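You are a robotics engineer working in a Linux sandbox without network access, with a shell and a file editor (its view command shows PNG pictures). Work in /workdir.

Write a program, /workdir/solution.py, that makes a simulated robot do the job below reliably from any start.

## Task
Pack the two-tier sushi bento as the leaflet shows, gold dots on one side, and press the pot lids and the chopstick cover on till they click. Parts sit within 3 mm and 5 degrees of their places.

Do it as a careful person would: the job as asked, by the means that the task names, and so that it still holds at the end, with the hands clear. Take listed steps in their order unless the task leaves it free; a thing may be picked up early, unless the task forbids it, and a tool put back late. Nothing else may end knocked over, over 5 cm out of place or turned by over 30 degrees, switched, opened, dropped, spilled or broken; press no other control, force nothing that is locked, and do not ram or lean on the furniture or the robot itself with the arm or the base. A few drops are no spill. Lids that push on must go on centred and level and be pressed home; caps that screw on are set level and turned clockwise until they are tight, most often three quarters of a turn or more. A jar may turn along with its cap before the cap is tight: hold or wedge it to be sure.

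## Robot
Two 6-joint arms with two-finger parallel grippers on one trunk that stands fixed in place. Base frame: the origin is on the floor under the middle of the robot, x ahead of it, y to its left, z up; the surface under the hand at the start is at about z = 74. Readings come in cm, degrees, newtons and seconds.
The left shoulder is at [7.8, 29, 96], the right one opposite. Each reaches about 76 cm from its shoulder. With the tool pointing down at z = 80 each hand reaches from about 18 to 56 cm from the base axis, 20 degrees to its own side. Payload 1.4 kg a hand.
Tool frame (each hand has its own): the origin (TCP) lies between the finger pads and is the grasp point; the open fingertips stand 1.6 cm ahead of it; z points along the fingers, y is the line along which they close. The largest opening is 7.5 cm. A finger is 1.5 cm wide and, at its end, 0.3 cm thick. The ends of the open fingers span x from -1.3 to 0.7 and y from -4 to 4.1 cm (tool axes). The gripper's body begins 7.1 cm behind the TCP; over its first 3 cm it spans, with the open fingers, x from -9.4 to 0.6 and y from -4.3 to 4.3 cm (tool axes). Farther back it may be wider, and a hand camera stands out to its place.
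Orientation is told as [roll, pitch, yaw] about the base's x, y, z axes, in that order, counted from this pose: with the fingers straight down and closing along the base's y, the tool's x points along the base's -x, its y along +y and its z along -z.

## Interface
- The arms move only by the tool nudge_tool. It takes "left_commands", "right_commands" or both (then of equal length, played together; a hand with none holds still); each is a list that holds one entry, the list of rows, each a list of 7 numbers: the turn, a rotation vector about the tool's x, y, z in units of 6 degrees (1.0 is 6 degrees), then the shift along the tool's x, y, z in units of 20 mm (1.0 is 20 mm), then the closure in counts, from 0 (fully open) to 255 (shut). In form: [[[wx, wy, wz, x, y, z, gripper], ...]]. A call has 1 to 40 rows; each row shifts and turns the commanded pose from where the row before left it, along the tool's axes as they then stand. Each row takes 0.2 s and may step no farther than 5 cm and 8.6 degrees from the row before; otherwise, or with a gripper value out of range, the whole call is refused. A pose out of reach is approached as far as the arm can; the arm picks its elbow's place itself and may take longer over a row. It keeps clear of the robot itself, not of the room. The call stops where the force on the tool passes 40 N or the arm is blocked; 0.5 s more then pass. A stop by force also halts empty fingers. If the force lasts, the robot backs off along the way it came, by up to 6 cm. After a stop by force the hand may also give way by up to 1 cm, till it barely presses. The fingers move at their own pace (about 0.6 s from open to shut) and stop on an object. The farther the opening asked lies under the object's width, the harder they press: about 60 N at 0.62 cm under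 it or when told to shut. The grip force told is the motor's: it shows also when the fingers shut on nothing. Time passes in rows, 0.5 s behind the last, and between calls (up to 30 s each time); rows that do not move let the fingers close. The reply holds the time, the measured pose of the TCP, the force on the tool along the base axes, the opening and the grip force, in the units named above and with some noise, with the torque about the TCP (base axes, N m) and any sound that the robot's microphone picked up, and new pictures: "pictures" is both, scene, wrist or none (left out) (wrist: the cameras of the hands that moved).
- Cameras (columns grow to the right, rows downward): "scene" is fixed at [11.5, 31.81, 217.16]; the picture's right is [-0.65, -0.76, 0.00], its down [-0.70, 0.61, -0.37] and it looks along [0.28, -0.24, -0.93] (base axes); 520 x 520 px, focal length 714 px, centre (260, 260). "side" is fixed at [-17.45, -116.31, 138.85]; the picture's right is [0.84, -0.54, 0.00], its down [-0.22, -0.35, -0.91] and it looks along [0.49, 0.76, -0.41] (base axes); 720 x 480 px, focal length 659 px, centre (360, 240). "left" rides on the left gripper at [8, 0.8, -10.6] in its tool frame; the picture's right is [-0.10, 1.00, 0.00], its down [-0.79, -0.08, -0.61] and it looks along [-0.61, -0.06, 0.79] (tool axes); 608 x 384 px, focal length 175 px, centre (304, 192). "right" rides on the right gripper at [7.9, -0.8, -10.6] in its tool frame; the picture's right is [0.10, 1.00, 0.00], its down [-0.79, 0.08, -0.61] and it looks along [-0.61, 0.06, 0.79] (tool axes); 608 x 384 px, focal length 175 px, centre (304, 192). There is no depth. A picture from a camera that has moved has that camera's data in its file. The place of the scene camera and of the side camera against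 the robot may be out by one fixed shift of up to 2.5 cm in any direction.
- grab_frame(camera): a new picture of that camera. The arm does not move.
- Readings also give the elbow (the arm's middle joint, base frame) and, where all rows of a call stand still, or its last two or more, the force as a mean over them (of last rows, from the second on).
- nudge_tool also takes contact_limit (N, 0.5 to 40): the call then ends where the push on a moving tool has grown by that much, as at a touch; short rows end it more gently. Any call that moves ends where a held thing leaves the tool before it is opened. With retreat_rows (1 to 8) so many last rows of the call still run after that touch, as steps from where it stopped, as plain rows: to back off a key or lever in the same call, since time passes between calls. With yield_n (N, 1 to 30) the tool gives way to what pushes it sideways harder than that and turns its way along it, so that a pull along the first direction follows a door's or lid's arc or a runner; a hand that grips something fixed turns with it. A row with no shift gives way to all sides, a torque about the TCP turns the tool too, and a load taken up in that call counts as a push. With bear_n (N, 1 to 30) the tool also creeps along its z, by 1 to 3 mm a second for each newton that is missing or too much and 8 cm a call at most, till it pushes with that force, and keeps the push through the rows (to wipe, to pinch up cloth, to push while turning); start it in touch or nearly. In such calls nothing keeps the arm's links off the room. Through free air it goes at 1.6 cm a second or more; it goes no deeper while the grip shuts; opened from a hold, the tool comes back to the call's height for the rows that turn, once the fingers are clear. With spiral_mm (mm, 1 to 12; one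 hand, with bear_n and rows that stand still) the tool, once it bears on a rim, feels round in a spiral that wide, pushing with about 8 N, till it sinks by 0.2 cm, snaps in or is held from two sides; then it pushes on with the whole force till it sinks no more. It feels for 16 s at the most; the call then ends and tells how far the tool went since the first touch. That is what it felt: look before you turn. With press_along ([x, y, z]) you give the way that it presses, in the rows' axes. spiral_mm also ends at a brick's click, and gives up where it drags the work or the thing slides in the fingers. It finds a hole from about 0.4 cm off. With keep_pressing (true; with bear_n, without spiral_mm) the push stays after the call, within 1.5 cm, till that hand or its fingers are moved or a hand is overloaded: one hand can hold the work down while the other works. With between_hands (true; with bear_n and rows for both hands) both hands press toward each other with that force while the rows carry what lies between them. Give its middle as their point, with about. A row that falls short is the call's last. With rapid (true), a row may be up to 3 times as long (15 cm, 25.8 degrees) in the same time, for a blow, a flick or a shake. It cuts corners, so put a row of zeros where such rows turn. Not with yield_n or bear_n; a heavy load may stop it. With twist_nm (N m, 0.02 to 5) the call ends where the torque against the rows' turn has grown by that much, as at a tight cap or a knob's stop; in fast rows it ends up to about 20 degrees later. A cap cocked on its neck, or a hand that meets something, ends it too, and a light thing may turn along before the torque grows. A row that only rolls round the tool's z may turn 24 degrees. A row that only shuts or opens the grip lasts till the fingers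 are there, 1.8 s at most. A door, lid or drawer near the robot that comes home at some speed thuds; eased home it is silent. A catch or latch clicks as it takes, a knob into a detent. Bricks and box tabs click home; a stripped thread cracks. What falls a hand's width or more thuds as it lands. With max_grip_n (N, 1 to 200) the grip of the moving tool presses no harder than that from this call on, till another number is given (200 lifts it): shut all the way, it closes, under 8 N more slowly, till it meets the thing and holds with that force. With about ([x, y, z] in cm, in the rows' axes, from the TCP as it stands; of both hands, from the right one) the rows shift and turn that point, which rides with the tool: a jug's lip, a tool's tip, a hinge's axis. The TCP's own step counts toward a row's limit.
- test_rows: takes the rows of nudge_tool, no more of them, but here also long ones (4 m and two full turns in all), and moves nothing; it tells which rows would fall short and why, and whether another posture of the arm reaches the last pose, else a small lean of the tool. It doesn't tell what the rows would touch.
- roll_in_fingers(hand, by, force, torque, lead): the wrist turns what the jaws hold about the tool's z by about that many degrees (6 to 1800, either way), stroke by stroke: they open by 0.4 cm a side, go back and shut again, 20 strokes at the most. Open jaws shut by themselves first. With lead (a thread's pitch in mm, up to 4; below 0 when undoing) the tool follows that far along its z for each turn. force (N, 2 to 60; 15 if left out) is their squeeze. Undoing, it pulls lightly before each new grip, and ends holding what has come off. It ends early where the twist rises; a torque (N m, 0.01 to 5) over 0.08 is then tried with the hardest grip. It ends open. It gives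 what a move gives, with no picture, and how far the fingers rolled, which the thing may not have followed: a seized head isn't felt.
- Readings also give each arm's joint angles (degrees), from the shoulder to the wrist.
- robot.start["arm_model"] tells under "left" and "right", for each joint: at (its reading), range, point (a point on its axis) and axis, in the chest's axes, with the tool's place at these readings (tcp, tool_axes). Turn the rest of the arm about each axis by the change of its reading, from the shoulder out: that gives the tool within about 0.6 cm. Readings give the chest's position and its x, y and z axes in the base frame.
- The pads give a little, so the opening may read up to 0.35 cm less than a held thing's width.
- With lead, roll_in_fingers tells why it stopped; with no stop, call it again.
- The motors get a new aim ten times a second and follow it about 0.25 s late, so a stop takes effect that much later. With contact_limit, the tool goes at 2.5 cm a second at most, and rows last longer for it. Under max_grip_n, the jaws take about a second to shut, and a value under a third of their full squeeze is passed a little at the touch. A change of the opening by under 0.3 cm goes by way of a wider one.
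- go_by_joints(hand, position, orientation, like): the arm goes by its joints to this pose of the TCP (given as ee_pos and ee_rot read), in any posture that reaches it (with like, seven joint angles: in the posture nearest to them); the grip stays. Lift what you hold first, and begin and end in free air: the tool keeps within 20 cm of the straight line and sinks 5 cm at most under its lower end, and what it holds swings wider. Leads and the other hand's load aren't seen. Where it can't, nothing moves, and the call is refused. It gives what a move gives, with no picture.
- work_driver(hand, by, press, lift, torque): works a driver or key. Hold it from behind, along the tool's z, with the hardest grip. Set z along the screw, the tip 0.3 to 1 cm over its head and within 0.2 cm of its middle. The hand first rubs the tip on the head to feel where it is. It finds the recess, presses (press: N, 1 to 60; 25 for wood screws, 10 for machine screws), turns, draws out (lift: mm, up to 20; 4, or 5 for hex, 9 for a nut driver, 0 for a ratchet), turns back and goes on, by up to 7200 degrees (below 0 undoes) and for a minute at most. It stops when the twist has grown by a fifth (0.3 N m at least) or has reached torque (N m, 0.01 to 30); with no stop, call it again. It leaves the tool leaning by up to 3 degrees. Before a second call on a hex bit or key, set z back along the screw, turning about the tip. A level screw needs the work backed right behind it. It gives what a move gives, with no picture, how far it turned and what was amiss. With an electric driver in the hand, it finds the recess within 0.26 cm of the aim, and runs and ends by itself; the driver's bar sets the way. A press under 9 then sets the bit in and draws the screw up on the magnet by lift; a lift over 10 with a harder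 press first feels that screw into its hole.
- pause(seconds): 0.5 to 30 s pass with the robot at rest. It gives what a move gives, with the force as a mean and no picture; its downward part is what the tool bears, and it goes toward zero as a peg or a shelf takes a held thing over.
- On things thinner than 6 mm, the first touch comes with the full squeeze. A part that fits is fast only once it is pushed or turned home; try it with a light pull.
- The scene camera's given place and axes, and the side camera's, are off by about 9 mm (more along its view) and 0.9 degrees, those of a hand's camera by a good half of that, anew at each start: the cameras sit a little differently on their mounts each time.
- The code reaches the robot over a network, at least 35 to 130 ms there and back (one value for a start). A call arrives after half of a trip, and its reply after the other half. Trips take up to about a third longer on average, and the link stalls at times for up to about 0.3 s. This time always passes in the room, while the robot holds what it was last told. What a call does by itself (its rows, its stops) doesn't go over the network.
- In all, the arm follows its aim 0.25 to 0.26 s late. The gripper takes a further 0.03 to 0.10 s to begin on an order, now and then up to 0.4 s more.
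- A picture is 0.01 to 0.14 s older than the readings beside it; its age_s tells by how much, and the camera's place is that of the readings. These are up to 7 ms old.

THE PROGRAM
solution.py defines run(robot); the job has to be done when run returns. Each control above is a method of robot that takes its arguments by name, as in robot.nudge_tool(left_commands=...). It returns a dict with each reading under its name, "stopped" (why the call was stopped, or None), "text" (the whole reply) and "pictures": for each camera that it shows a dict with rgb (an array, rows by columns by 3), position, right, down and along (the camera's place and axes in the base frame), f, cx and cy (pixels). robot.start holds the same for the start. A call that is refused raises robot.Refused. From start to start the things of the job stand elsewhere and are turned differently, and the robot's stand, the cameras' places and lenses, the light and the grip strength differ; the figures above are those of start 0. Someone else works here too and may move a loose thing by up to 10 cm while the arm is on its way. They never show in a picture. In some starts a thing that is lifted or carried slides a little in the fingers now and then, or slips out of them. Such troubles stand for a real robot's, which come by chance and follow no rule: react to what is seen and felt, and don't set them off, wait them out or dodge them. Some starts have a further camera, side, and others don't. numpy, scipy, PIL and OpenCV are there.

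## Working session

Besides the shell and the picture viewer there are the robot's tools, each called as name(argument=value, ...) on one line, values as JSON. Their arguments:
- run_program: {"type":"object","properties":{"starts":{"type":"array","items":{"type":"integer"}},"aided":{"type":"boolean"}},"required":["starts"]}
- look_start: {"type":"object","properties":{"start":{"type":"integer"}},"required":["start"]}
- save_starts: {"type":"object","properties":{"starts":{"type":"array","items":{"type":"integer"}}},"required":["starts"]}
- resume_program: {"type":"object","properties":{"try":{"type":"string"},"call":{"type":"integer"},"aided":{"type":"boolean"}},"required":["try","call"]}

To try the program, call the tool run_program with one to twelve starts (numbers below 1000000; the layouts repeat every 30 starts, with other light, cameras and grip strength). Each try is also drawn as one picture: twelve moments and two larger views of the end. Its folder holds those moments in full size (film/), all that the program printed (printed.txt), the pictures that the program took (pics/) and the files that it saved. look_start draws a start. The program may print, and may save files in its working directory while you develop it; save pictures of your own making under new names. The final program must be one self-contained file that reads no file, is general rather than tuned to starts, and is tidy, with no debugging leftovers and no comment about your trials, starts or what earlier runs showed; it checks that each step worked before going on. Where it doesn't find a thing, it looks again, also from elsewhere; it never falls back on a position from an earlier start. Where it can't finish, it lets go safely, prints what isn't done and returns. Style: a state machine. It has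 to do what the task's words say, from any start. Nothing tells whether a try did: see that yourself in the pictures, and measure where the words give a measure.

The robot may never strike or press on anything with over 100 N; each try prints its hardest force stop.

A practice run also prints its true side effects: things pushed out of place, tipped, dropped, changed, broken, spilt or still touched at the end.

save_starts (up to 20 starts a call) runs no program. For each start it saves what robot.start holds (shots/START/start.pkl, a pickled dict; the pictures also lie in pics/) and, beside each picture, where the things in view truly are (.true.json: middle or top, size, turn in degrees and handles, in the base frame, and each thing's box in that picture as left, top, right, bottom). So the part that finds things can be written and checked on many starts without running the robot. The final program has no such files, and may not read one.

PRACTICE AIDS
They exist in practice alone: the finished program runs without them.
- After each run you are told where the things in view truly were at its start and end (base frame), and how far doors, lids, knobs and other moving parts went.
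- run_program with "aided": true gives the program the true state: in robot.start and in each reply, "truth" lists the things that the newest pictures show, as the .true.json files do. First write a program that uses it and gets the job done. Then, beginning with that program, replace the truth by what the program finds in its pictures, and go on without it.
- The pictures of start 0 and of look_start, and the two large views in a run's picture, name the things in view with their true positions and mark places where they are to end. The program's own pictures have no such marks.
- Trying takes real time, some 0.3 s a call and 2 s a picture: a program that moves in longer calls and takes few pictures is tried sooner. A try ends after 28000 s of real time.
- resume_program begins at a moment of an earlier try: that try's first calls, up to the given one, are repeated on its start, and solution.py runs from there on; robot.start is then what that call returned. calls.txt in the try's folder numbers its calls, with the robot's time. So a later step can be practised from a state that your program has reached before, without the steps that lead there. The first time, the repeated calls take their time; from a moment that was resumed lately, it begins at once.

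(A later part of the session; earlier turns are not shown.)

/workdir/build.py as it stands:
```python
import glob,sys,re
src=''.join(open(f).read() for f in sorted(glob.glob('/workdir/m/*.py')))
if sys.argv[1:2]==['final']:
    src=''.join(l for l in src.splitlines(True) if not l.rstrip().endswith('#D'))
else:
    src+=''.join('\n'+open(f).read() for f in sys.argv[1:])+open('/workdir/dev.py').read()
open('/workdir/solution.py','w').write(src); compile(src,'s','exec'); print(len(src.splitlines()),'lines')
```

View /workdir/v/a.png

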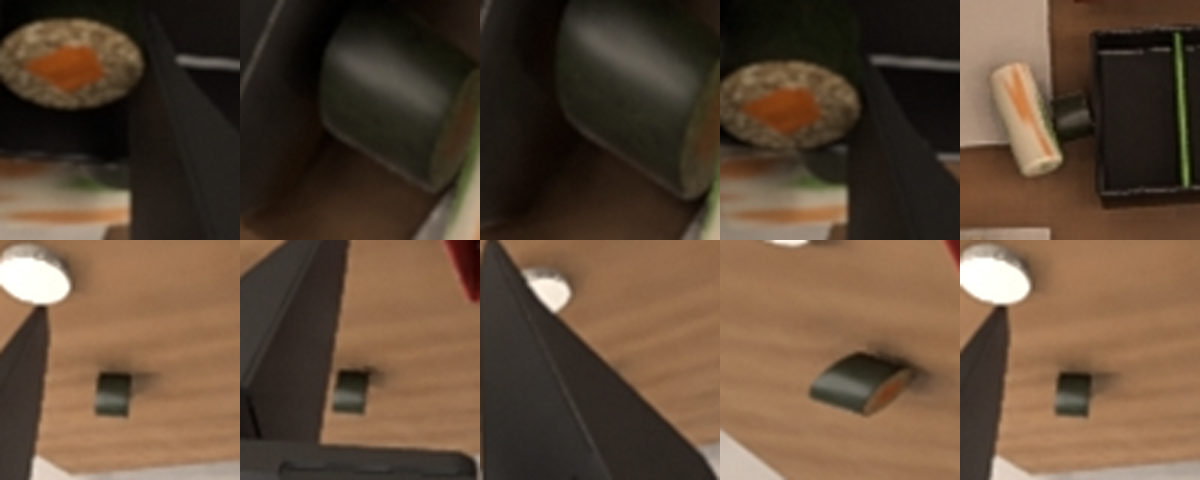

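```bash
cd /workdir && export OMP_NUM_THREADS=1 && mkdir -p bak/m_1215 && cp m/*.py bak/m_1215/ && python build.py && wc -l solution.py m/*.py && cat m/h_task.py
```

```text
2606 lines
  2606 solution.py
   245 m/a_geometry.py
   233 m/b_parts.py
   306 m/c_vision.py
   260 m/d_world.py
   222 m/e_arm.py
   175 m/f_sight.py
   502 m/g_space.py
   562 m/h_task.py
  5111 total


# -------------------------------------------------------------------------------------- the job

# A step puts a part of some kind on its seat in the frame of the host, maybe through a gate: a close fit that begins
# at some height over the seat and has play in two of x, y and yaw. A part with a push is pressed on till it clicks.
Step = namedtuple('Step', 'kind host seat gate push', defaults=(None, 0.0))
Gate = namedtuple('Gate', 'height play')
# A move takes a part to a seat; with no host, that is a free spot from where another move can take it on.
Move = namedtuple('Move', 'cost arm grasp host seat')

UPPER_FLOOR = FOOT + FLOOR
SLOT, RIM, RING = Gate(2.8, (0, 0.12, 1.0)), Gate(FOOT, (0.1, 0.1, 0)), Gate(0.5, (0.15, 0.15, 0))
STEPS = [
    *(Step(DIVIDER, BLACK_TIER, upright(x, 0, FLOOR, 90), SLOT) for x in (SLOT_X, -SLOT_X)),
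    *(Step(MAKI[filling], BLACK_TIER, shift(x, y, FLOOR))
      for filling, x in (('carrot', -CELL_X), ('avocado', 0), ('cabbage', CELL_X)) for y in (ROW_Y, -ROW_Y)),
    Step(RED_TIER, BLACK_TIER, shift(z=TIER_HEIGHT - FOOT), RIM),
    Step(DIVIDER, RED_TIER, upright(SLOT_X, 0, UPPER_FLOOR, 90), SLOT),
    Step(CHILLI_POT, RED_TIER, shift(CELL_X, ROW_Y, UPPER_FLOOR), RING),
    Step(PEANUT_POT, RED_TIER, shift(CELL_X, -ROW_Y, UPPER_FLOOR), RING),
    *(Step(POT_LID, pot, shift(z=1.6), Gate(0.6, (0.12, 0.12, 0)), 25) for pot in (CHILLI_POT, PEANUT_POT)),
    Step(ROLL, RED_TIER, shift(-6.3, 0.05, UPPER_FLOOR)),
    Step(BALL, RED_TIER, shift(-0.55, 0.07, UPPER_FLOOR)),
    Step(LID, RED_TIER, shift(z=TIER_HEIGHT), RIM),
    *(Step(CHOPSTICK, LID, shift(0, y, CRADLE_BED), Gate(0.9, (0, 0.2, 1.5))) for y in (CRADLE_Y, -CRADLE_Y)),
    Step(COVER, LID, shift(z=PLATE_TOP), Gate(1.5, (0.15, 0.15, 0)), 34),
]
KINDS = [step.kind for step in STEPS]
NUDGES = np.array([(0, 0), (0, 0), (1, 0), (-1, 0), (0, 1), (0, -1), (1, 1), (-1, -1), (1, -1), (-1, 1)])
# How a divider may stand beside its seat, clear of walls and ribs.
ASKEW = [upright(0, 1.5, 0, yaw) for yaw in (30, -30)]
ROLLING = 0.65  # how far the roll goes from one of its flats to the next
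PATIENCE = 8


class State(Enum):
    SURVEY = auto()
    CHOOSE = auto()
    SEARCH = auto()
    LOCATE = auto()
    PLAN = auto()
    DRAW_NEARER = auto()
    APPROACH = auto()
    GRASP = auto()
    CARRY = auto()
    STAND_ASKEW = auto()
    TURN_ACROSS = auto()
    SET_DOWN = auto()
    LAY_ASIDE = auto()
    RELEASE = auto()
    PRESS = auto()
    CHECK = auto()
    ROLL_BACK = auto()
    INSPECT = auto()
    RECOVER = auto()
    PUT_BACK = auto()
    FINISH = auto()
    DONE = auto()


class Job:
    """The state machine. Each state is a method that returns the next state."""

    def __init__(self, robot):
        self.robot, self.space = robot, Workspace(robot)
        self.model = self.space.model
        self.placed, self.uncovered = [None] * len(STEPS), []
        self.troubles, self.redone, self.dragged = [[] for _ in STEPS], [0] * len(STEPS), [0] * len(STEPS)
        self.index, self.part, self.move, self.origin, self.clicks = 0, None, None, None, 0
        self.spots, self.target, self.rolled, self.strokes = [], None, 0, 0

    def run(self, state):
        while state is not State.DONE:
            state = checkpoint(self, state)  #D
            try:
                state = getattr(self, state.name.lower())()
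            except (Trouble, self.robot.Refused, np.linalg.LinAlgError) as trouble:
                log('TROUBLE', trouble)  #D
                state = self.after(state, trouble)
        if not all(self.placed):
            print('Not done:', ', '.join(step.kind.name for step, part in zip(STEPS, self.placed) if not part))
            print('Because', self.troubles[self.index][-1])

    def after(self, state, trouble):
        """The state that follows some trouble."""
        self.troubles[self.index].append(str(trouble))
        if self.target and state in (State.DRAW_NEARER, State.APPROACH, State.GRASP):
            self.space.bad_poses.append(self.target)
        if not self.given_up():
            return State.SURVEY if state is State.SURVEY else State.RECOVER
        if state is State.FINISH:
            return State.DONE
        return State.PUT_BACK if state is not State.PUT_BACK and self.move and self.move.arm.held else State.FINISH

    def given_up(self):
        return len(self.troubles[self.index]) > PATIENCE or self.redone[self.index] > 4

    @property
    def step(self):
        return STEPS[self.index]

    def parts(self, kind):
        return [part for part in self.model.parts if part.kind is kind]

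    def seat(self, step):
        return self.parts(step.host)[0].world() @ step.seat

    def goal(self, offset=np.eye(4)):
        """Where the present move is to leave the part, or a pose that lies so from there."""
        return nearest_turn(self.part.kind.period, self.move.host.world() @ self.move.seat @ offset, self.part.world())

    def askew(self):
        return min(ASKEW, key=lambda offset: miss(self.part.world(), self.goal(offset))[2])

    def grip(self):
        """Where the tool has to be to grasp the part."""
        grasp = self.move.grasp.reaching()
        return nearest_turn(self.part.kind.period, grasp.basis(self.part), self.move.arm.pose() @ inverse(grasp.pose)) @ grasp.pose

    def holding(self):
        """Whether the fingers stand as wide as the part."""
        return max(self.move.grasp.width - 0.6, 0.1) < self.move.arm.width < self.move.grasp.width + 0.6

    def sits(self, index, part, within):
        """Measures by sight whether the part of a step sits in its place. Lengthwise, the walls see to that for a divider."""
        step = STEPS[index]
        host = self.parts(step.host)[0]
        if not (self.space.oversee if host.kind.mark and not part.kind.large else self.space.identify)(part, host):
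            return False
        seat = self.seat(step)
        part.align(seat)
        log('CHECK', part, step_of(inverse(seat) @ part.world()) * [1, 1, 1, 57, 57, 57])  #D
        above, lean = (0.3, 1.5) if part.kind.large else (0.8, 12) if part.kind is DIVIDER else (0.35, 6)
        if not -2.5 * above < miss(part.world(), seat)[1] < above or lean_of(part.world()) > lean:
            return False
        self.model.lay_flat(part, host, step.seat)
        if part.kind is DIVIDER:
            part.pose = part.pose @ shift((inverse(part.world()) @ self.seat(step))[0, 3])
        aside, _, turned = miss(part.world(), self.seat(step))
        log('  flat', step_of(inverse(self.seat(step)) @ part.world())[:2], '%.2f %.1f' % (aside, turned))  #D
        compare(self.space, [part, host])  #D
        return aside < (0.45 if step.gate else within) and turned < 18 * within

    def undo(self, index):
        """Marks a step as still to be done."""
        self.index, self.placed[index] = index, None
        self.redone[index] += 1
        if self.given_up():
            raise Trouble(f'the {self.step.kind.name} does not stay in its place')

    # States

    def survey(self):
        """Finds everything from above, and learns the errors of arms and cameras."""
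        space = self.space
        space.look_from_above()
        self.model.parts.clear()
        space.find(LEAFLET, 1, [space.scene])
        dark = space.add(BLACK_TIER, min(space.candidates(LID, [space.scene], 2), key=lambda hit: abs(hit.y)))
        space.calibrate(space.right, dark, (BLACK_TIER, LID))
        space.register(dark)
        self.model.parts[:] = [dark]
        space.find(LEAFLET, 1, [space.scene])
        for kind in (LID if dark.kind is BLACK_TIER else BLACK_TIER, RED_TIER, COVER):
            for part in space.find(kind, 1, [space.scene] + space.recent):
                space.register(part)
        space.complete(KINDS, space.scene)
        space.complete(KINDS, View(self.robot.start['pictures']['scene'], space.overhead_gain, space.overhead.world()), 0.35)
        snap(space, space.scene, space.overhead, [], [])  #D
        space.calibrate(space.left, dark, (dark.kind,))
        if not any(map(space.identify, self.parts(BLACK_TIER))):
            raise Trouble('the black tier is not to be found')
        space.chart()
        return State.CHOOSE

    def choose(self):
        """Takes up the first step that is not done, with the part for it that lies nearest to its seat."""
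        if all(self.placed):
            return State.FINISH
        self.index = self.placed.index(None)
        if self.step.kind.large and self.uncovered:
            return State.INSPECT
        loose = [part for part in self.parts(self.step.kind) if part not in self.placed]
        if not loose:
            return State.SEARCH
        self.part = min(loose, key=lambda part: miss(part.world(), self.seat(self.step))[0])
        return State.LOCATE

    def search(self):
        """Looks all over the table for a part that is not where it was."""
        self.part = self.space.seek(self.step.kind)
        if not self.part:
            raise Trouble(f'the {self.step.kind.name} is not to be found')
        return State.PLAN

    def locate(self):
        if not self.space.confirm(self.part):
            raise Trouble(f'the {self.part} is not where it was')
        return State.PLAN

    def plan(self):
        """Chooses the arm and the grasp, and a spot to set the part down on the way if one move will not do."""
        space, part, seat = self.space, self.part, self.seat(self.step)
        self.spots, self.target, leeway = [], None, shift(ROLLING * max(self.rolled, 0))
        moves, detour = [], 20 if part.kind is DIVIDER else 8 if part.kind.large else 2.5
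        for arm in space.arms:
            cost, grasp = space.best_grasp(arm, part, None, seat, True)
            moves.append(Move(cost, arm, grasp, self.parts(self.step.host)[0], self.step.seat @ leeway))
        self.move = min(moves, key=lambda move: move.cost)
        if self.move.cost > detour + 1.5:
            for spot in space.free_spots(part, seat):
                onward = detour + min(space.best_grasp(arm, part, spot, seat, True, self.move.cost + 5)[0] for arm in space.arms)
                self.spots += [spot] if np.isfinite(onward) else []
                for arm in space.arms:
                    cost, grasp = space.best_grasp(arm, part, None, spot, False, self.move.cost - onward)
                    if cost + onward < self.move.cost:
                        self.move = Move(cost + onward, arm, grasp, None, spot)
        if self.move.grasp is None:
            return State.DRAW_NEARER
        log('move', part, self.move.arm.side, '%.1f' % self.move.cost, self.move.host, step_of(self.move.grasp.pose @ DOWN) * [1, 1, 1, 57, 57, 57])  #D
        return State.APPROACH

    def draw_nearer(self):
        """Drags a part to where it is easy to grasp, with the shut fingers on its top."""
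        space, part = self.space, self.part
        arm, start = space.nearest_arm(part.world()[:3, 3]), part.world()
        self.dragged[self.index] += 1
        if self.dragged[self.index] > PATIENCE:
            raise Trouble(f'the {part} is out of reach')
        tools = space.drag_plan(arm, part)
        log('drag', len(tools), arm.tool.angles_for(tools[0]), (tools[0] - start)[:3, 3], (tools[-1] - tools[0])[:3, 3])  #D
        self.target = arm.side, tools[0]
        space.lift(arm)
        arm.shut(20)
        space.travel(arm, space.hover(arm, tools[0]))
        for height in (1.5, -1.0):
            if space.look(arm, part)[0] is False or miss(part.world(), start)[0] > 2:
                raise Trouble(f'the {part} is not where it was')
            tool = shift(*(part.world() - start)[:3, 3]) @ tools[0]
            arm.settle(shift(z=miss(arm.pose(), tool)[1]) @ tool, 0.2, 0.5)
            arm.descend(tool, height, 0.4)
        if miss(arm.pose(), tool)[1] > 0.8:
            raise Trouble(f'the fingers do not come down on the {part}')
        offset, lag = shift(*(arm.pose() - tools[0])[:3, 3]), 0
        for tool in tools[1:]:
            before, expected = arm.pose(), part.world()
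            arm.stroke(offset @ tool, 5 if part.kind.large else 3)
            expected = part.pose = shift(*(arm.pose() - before)[:2, 3]) @ expected
            self.model.loosen(part, spread(0.3, 0, 0, 2))
            seen = space.look(arm, part)[0]
            lag += miss(part.world(), expected)[0]
            log('  dragged', (arm.pose() - tool)[:3, 3], (part.world() - expected)[:3, 3], arm.reply[arm.side + '_force'])  #D
            if seen is False or lag > part.kind.radius / 2 + 0.2:
                break
        arm.ease()
        arm.rise(2.5)
        if not part.kind.large:
            space.look_from_above()
            space.spot(part, 3)
        if not space.confirm(part) or miss(part.world(), start)[0] < 0.3:
            raise Trouble(f'the {part} does not come nearer')
        return State.PLAN

    def approach(self):
        """Brings the open fingers about the part; where one of them is lower, it comes down well clear of the part."""
        space, part, (_, arm, grasp, _, _) = self.space, self.part, self.move
        planned = space.effort(arm, part, grasp.basis(part), grasp.reaching(), 1.6)[1]
        if planned is None:
            raise Trouble(f'the {part} is out of reach')
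        self.target, closing = (arm.side, planned), planned[:3, 1]
        clear = shift(*-1.3 * closing[:2] * closing[2])
        arm.opening = min(grasp.width + 1.6, WIDEST)
        space.travel(arm, space.hover(arm, clear @ planned))
        for height in (min(part.kind.height, 2.5) + 0.3, 0):
            if not space.look(arm, part)[0] or miss(self.grip(), planned)[0] > 2.5:
                raise Trouble(f'the {part} is not where it was')
            arm.settle(shift(z=miss(arm.pose(), self.grip())[1]) @ clear @ self.grip(), 0.15, 1.0)
            arm.descend(clear @ self.grip(), height)
            if miss(arm.pose(), self.grip())[1] > height + 0.5 + 1.5 * abs(closing[2]):
                raise Trouble(f'the fingers met something on their way to the {part}')
        return State.GRASP

    def grasp(self):
        """Shuts the fingers, lifts the part a little and makes sure that it has come along."""
        space, part, (_, arm, grasp, _, _) = self.space, self.part, self.move
        space.look(arm, part)
        if not arm.settle(self.grip(), 0.08, 0.15):
            arm.slide(self.grip())
        arm.shut(part.kind.squeeze)
        log('width', arm.width, grasp.width, arm.reply[arm.side + '_gripper_force'], step_of(inverse(self.grip()) @ arm.pose()) * [1, 1, 1, 57, 57, 57])  #D
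        if not self.holding():
            raise Trouble(f'the fingers missed the {part}')
        space.take_hold(arm, part, grasp)
        self.origin = arm.pose()
        arm.rise(2.0)
        seen = space.look(arm, part)[0]
        if (seen is False and grasp.width < 1) or not self.holding():
            raise Trouble(f'the {part} has not come along')
        log('in hand', step_of(part.pose @ grasp.pose) * [1, 1, 1, 57, 57, 57])  #D
        return State.CARRY if self.move.host else State.LAY_ASIDE

    def lower_at(self, tool):
        """Sets the held part down on the table with the tool at this pose; tells whether its way was free."""
        space, arm = self.space, self.move.arm
        space.travel(arm, space.hover(arm, tool, 2))
        arm.settle(shift(z=miss(arm.pose(), tool)[1]) @ tool, 0.2, 0.5)
        arm.descend(tool, -1.5, 0.5)
        if not self.holding():
            raise Trouble(f'the {self.part} is not in the hand')
        return miss(arm.pose(), tool)[1] < 1.1

    def lay_aside(self):
        """Sets the part down on the chosen spot or, if it meets something there, on another free one."""
        space, part, (_, arm, grasp, _, chosen) = self.space, self.part, self.move
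        for spot in [chosen] + self.spots:
            tool = space.effort(arm, part, spot, grasp, 0.8)[1]
            if tool is not None and all(math.dist(spot[:2, 3], bad) > 3 for bad in space.bad_spots):
                if self.lower_at(tool):
                    space.let_go(arm, None)
                    return State.LOCATE
                space.bad_spots.append(spot[:2, 3])
        raise Trouble(f'there is no room to set the {part} down')

    def carry(self):
        """Takes the part over its seat; a large one stays high, so that it does not hide its host."""
        space, part, (_, arm, grasp, host, seat) = self.space, self.part, self.move
        stops = ASKEW if part.kind is DIVIDER else [np.eye(4)]
        for held in (grasp._replace(pose=inverse(part.pose)), grasp):
            efforts = [space.effort(arm, part, host.world() @ seat @ stop, held, 0.8) for stop in stops]
            tool = min(efforts, key=lambda effort: effort[0])[1]
            if tool is not None:
                space.travel(arm, space.hover(arm, tool, 7 if part.kind.large else 2))
                return State.STAND_ASKEW if part.kind is DIVIDER else State.SET_DOWN
        raise Trouble(f'the {part} cannot be set down as it is held')

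    def watch(self, offset=np.eye(4)):
        """Looks at the held part and its host, and tells how far the part is from its goal."""
        seen = self.space.look(self.move.arm, self.part, self.move.host)
        if not self.holding():
            raise Trouble(f'the {self.part} is not in the hand')
        if seen[1] is False:
            raise Trouble(f'the {self.move.host} is not where it was')
        return miss(self.part.world(), self.goal(offset))

    def align(self, offset, height, within):
        """Brings the held part to this height over its seat, by sight; tells whether it got there."""
        arm, part = self.move.arm, self.part
        for _ in range(5):
            aside, above, turned = self.watch(offset)
            tool = self.goal(offset) @ inverse(part.pose)
            log('  align %.2f: %.2f %.2f %.1f' % (height, aside, above, turned))  #D
            error, low = aside + turned * DEG * part.kind.radius / 3, above < height + 0.3
            if error < within and low:
                break
            if error > 0.3 and not low:
                arm.settle(shift(z=above) @ tool, 0.15, 0.5)
            if not arm.descend(tool, height if above < height + 4 else height + 2):
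                return False
            if above < height + 4 and not arm.settle(shift(z=height) @ tool, within * 0.6, 0.15):
                return False
            if error < 2 * within and low:
                break
        return True

    def stand_askew(self):
        """The camera sees a held divider end on, and so cannot tell how it lies in the fingers. It is
        therefore stood askew on the floor of its tier, and gripped afresh there."""
        part, (_, arm, grasp, host, seat), askew = self.part, self.move, self.askew()
        for along in (0, 0.9, -0.9):
            offset = askew @ shift(along)
            if self.align(offset, 5.2, 0.3):
                arm.descend(self.goal(offset) @ inverse(part.pose), 0.2, 0.8)
            if self.watch()[1] < 2:
                break
            arm.rise(1.5)
        else:
            raise Trouble(f'the {part} does not go into the {host}')
        nominal = self.goal(offset) @ grasp.pose
        arm.open(0.9)
        arm.descend(shift(z=-miss(arm.pose(), nominal)[1]) @ arm.pose(), 0.3)
        arm.shut(part.kind.squeeze)
        self.model.loosen(part, spread(0.05, 1.0, 5, 0) + [0.5, 0, 0, 0, 0, 0])
        self.model.lay_flat(part, host, seat)
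        compare(self.space, [part, host])  #D
        return State.TURN_ACROSS

    def turn_across(self):
        """Lifts a divider over the ribs, but not over the rim, and turns it square to the walls. If it
        has then pushed the tier, it stands against a wall, and its seat is taken to lie a little way back."""
        part, arm, askew = self.part, self.move.arm, step_of(self.askew())
        for share in (1, 0.5, 0):
            tool = self.goal(pose_of(askew * share)) @ inverse(part.pose)
            arm.settle(shift(z=SLOT.height + 0.5) @ tool, 0.2, 0.2)
            self.watch()
        along = (inverse(self.move.host.world() @ self.move.seat) @ part.world())[0, 3]
        log('  across', along)  #D
        self.move = self.move._replace(seat=self.move.seat @ shift(along + np.clip(along, -0.15, 0.15)))
        return State.SET_DOWN

    def enter(self, gate):
        """Lowers the held part through a close fit; where it meets an edge it is lifted and tried a little aside.
        A large part hides its host, so it is left on the edge, where both can be seen before it is taken up again."""
        arm, part = self.move.arm, self.part
        play = np.diag(np.r_[gate.play[:2], 0, 0, 0, gate.play[2] * DEG])
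        nudges = NUDGES[:2 if part.kind.large and not self.redone[self.index] else None] @ play[play.any(1)]
        deep = gate.height - 0.25 if self.step.push else max(gate.height / 2 + 0.03, gate.height - 0.8)
        for tries, nudge in enumerate(map(pose_of, nudges), 1):
            if self.align(nudge, gate.height + (0.5 if part.kind.radius > 6 else 0.35), 0.1):
                tool = self.goal(nudge) @ inverse(part.pose)
                if arm.descend(tool, gate.height - 0.2, 0.3) or part.kind is not DIVIDER:
                    arm.descend(tool, -1.0)
            if self.step.push and arm.clicks == self.clicks:
                arm.push(place(part.pose, part.kind.height * UP[None])[0], 10, gate.height + 0.3)
            height = self.watch()[1]
            log('  seated?', nudges[tries - 1][[0, 1, 5]] * [1, 1, 57], step_of(inverse(self.goal()) @ part.world()) * [1, 1, 1, 57, 57, 57], arm.clicks - self.clicks)  #D
            if height < deep or (self.step.push and arm.clicks > self.clicks):
                return
            if part.kind.large and tries == len(nudges) and height < gate.height + 0.5:
                return
            if part.kind is not DIVIDER:
                arm.rise(max(gate.height - height, 0) + 1.0)
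        raise Trouble(f'the {part} does not go in')

    def set_down(self):
        """Lowers the part onto its seat. One that has no close fit there is then slid to its exact place."""
        (_, arm, _, host, seat), part = self.move, self.part
        self.clicks = arm.clicks
        if self.step.gate:
            self.enter(self.step.gate)
            return State.RELEASE
        if self.align(np.eye(4), 0.35, 0.1):
            arm.descend(self.goal() @ inverse(part.pose), -1.0, 0.4)
        height = self.watch()[1]
        log('  seated?', step_of(inverse(self.goal()) @ part.world()) * [1, 1, 1, 57, 57, 57])  #D
        if height > 0.9:
            raise Trouble(f'the {part} meets something on its way down')
        self.model.lay_flat(part, host, seat)
        for _ in range(3):
            aside, _, turned = miss(part.world(), self.goal())
            log('  shove %.2f %.1f' % (aside, turned))  #D
            if aside < 0.1 and turned < 2:
                break
            arm.settle(shift(z=0.05) @ self.goal() @ inverse(part.pose), 0.06, 0.1)
            self.watch()
        return State.RELEASE

    def release(self):
        arm = self.move.arm
        self.space.let_go(arm, self.move.host)
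        return State.PRESS if self.step.push and arm.clicks == self.clicks else State.CHECK

    def touch(self, x):
        """Sets the shut fingers on top of the part, so far along its x from its middle."""
        space, part, arm = self.space, self.part, self.move.arm
        top = shift(x, 0, part.kind.height)
        arm.shut(20)
        space.travel(arm, space.hover(arm, space.poke(arm, (part.world() @ top)[:3, 3]), 2))
        space.look(arm, self.move.host, part)
        tool = space.poke(arm, (part.world() @ top)[:3, 3])
        arm.descend(tool, 0.5)
        arm.settle(shift(z=0.5) @ tool, 0.1, 0.2)
        arm.descend(tool, -1.0, 0.4)

    def press(self):
        """Presses the part home with the shut fingers."""
        part, arm = self.part, self.move.arm
        seen = self.space.identify(part, self.move.host)
        log('before press', step_of(inverse(self.goal()) @ part.world()) * [1, 1, 1, 57, 57, 57])  #D
        if not seen or miss(part.world(), self.goal())[0] > 0.35:
            return State.CHECK
        for x in (0, 7, -7) if part.kind.large else (0,):
            self.touch(x)
            arm.push(FINGERTIP * UP, self.step.push, 1.5)
            log('pressed', arm.clicks - self.clicks)  #D
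            arm.rise(2.0)
            if arm.clicks > self.clicks:
                break
        return State.CHECK

    def check(self):
        """Accepts the step if its part has clicked, or sits well. A roll that has to be rolled back
        toward the wall is first set down again with some leeway."""
        part, index = self.part, self.index
        if self.step.push:
            self.sits(index, part, 0.27)  #D
            well = self.move.arm.clicks > self.clicks
        else:
            well = self.sits(index, part, 0.2 if self.redone[index] < 2 else 0.27)
        self.rolled = rolled(self.space.recent[-1], part) if part.kind is ROLL and self.strokes < 3 else 0
        if self.rolled < 0 or (self.rolled and (inverse(self.seat(self.step)) @ part.world())[0, 3] > ROLLING / 2):
            return State.ROLL_BACK
        if well and not self.rolled:
            self.placed[index] = part
            self.uncovered += [] if self.step.gate else [index]
        else:
            self.undo(index)
        return State.CHOOSE

    def roll_back(self):
        """Strokes across the top of a roll that has rolled over, so that it lies on its underside again."""
        arm, way = self.move.arm, -self.rolled * ROLLING * self.part.world()[:3, 0]
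        self.strokes += 1
        self.touch(self.rolled * ROLLING / 3)
        arm.stroke(shift(*2 * way) @ arm.pose(), 3)
        arm.ease()
        arm.rise(2.0)
        self.part.put(self.move.host, shift(*way) @ self.part.world(), spread(0.3, 0.05, 1, 2))
        return State.CHECK

    def inspect(self):
        """Makes sure that the parts have stayed in their places, before they are covered."""
        while self.uncovered:
            index = self.uncovered[-1]
            well = self.sits(index, self.placed[index], 0.27)
            self.uncovered.pop()
            if not well:
                self.undo(index)
                break
        return State.CHOOSE

    def recover(self):
        """Gets the hands clear, and finds out what has moved."""
        space, arm = self.space, self.move and self.move.arm
        if arm and arm.held and not self.holding():
            seat = self.seat(self.step)
            inside = self.parts(BLACK_TIER)[0].kind.hull.distance(
                place(inverse(self.parts(BLACK_TIER)[0].world()), arm.held.world()[None, :3, 3]) * [1, 1, 0], 1) < 0.5
            space.drop(arm, seat[2, 3] if inside else rest_height(self.part.kind), spread(1.5, 0.5, 8, 15))
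            arm.open(self.move.grasp.width + 0.8)
            if space.confirm(self.part):
                return State.PLAN
        elif arm and not arm.held and not arm.opening:
            arm.open(arm.width + 1.0)
        again = len(self.troubles[self.index]) % 3 == 0 and self.step.kind is not DIVIDER
        if arm and arm.held and (self.step.kind.large or again or not self.move.host):
            return State.PUT_BACK
        space.refresh(KINDS)
        if arm and arm.held:
            if not space.identify(self.move.host):
                raise Trouble(f'the {self.move.host} is not to be found')
            return State.CARRY
        return State.CHOOSE

    def put_back(self):
        """Lays the held part down where it was taken from."""
        self.lower_at(self.origin)
        self.space.let_go(self.move.arm, None)
        return State.FINISH if self.given_up() else State.LOCATE

    def finish(self):
        """Takes the hands clear; what one still holds is first lowered till it rests."""
        for arm in self.space.arms:
            if arm.held:
                arm.descend(arm.pose(), TABLE - arm.held.world()[2, 3] - 0.5)
                self.space.let_go(arm, None)
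            self.space.park(arm)
        return State.DONE


def run(robot):
    Job(robot).run(State.SURVEY)
```

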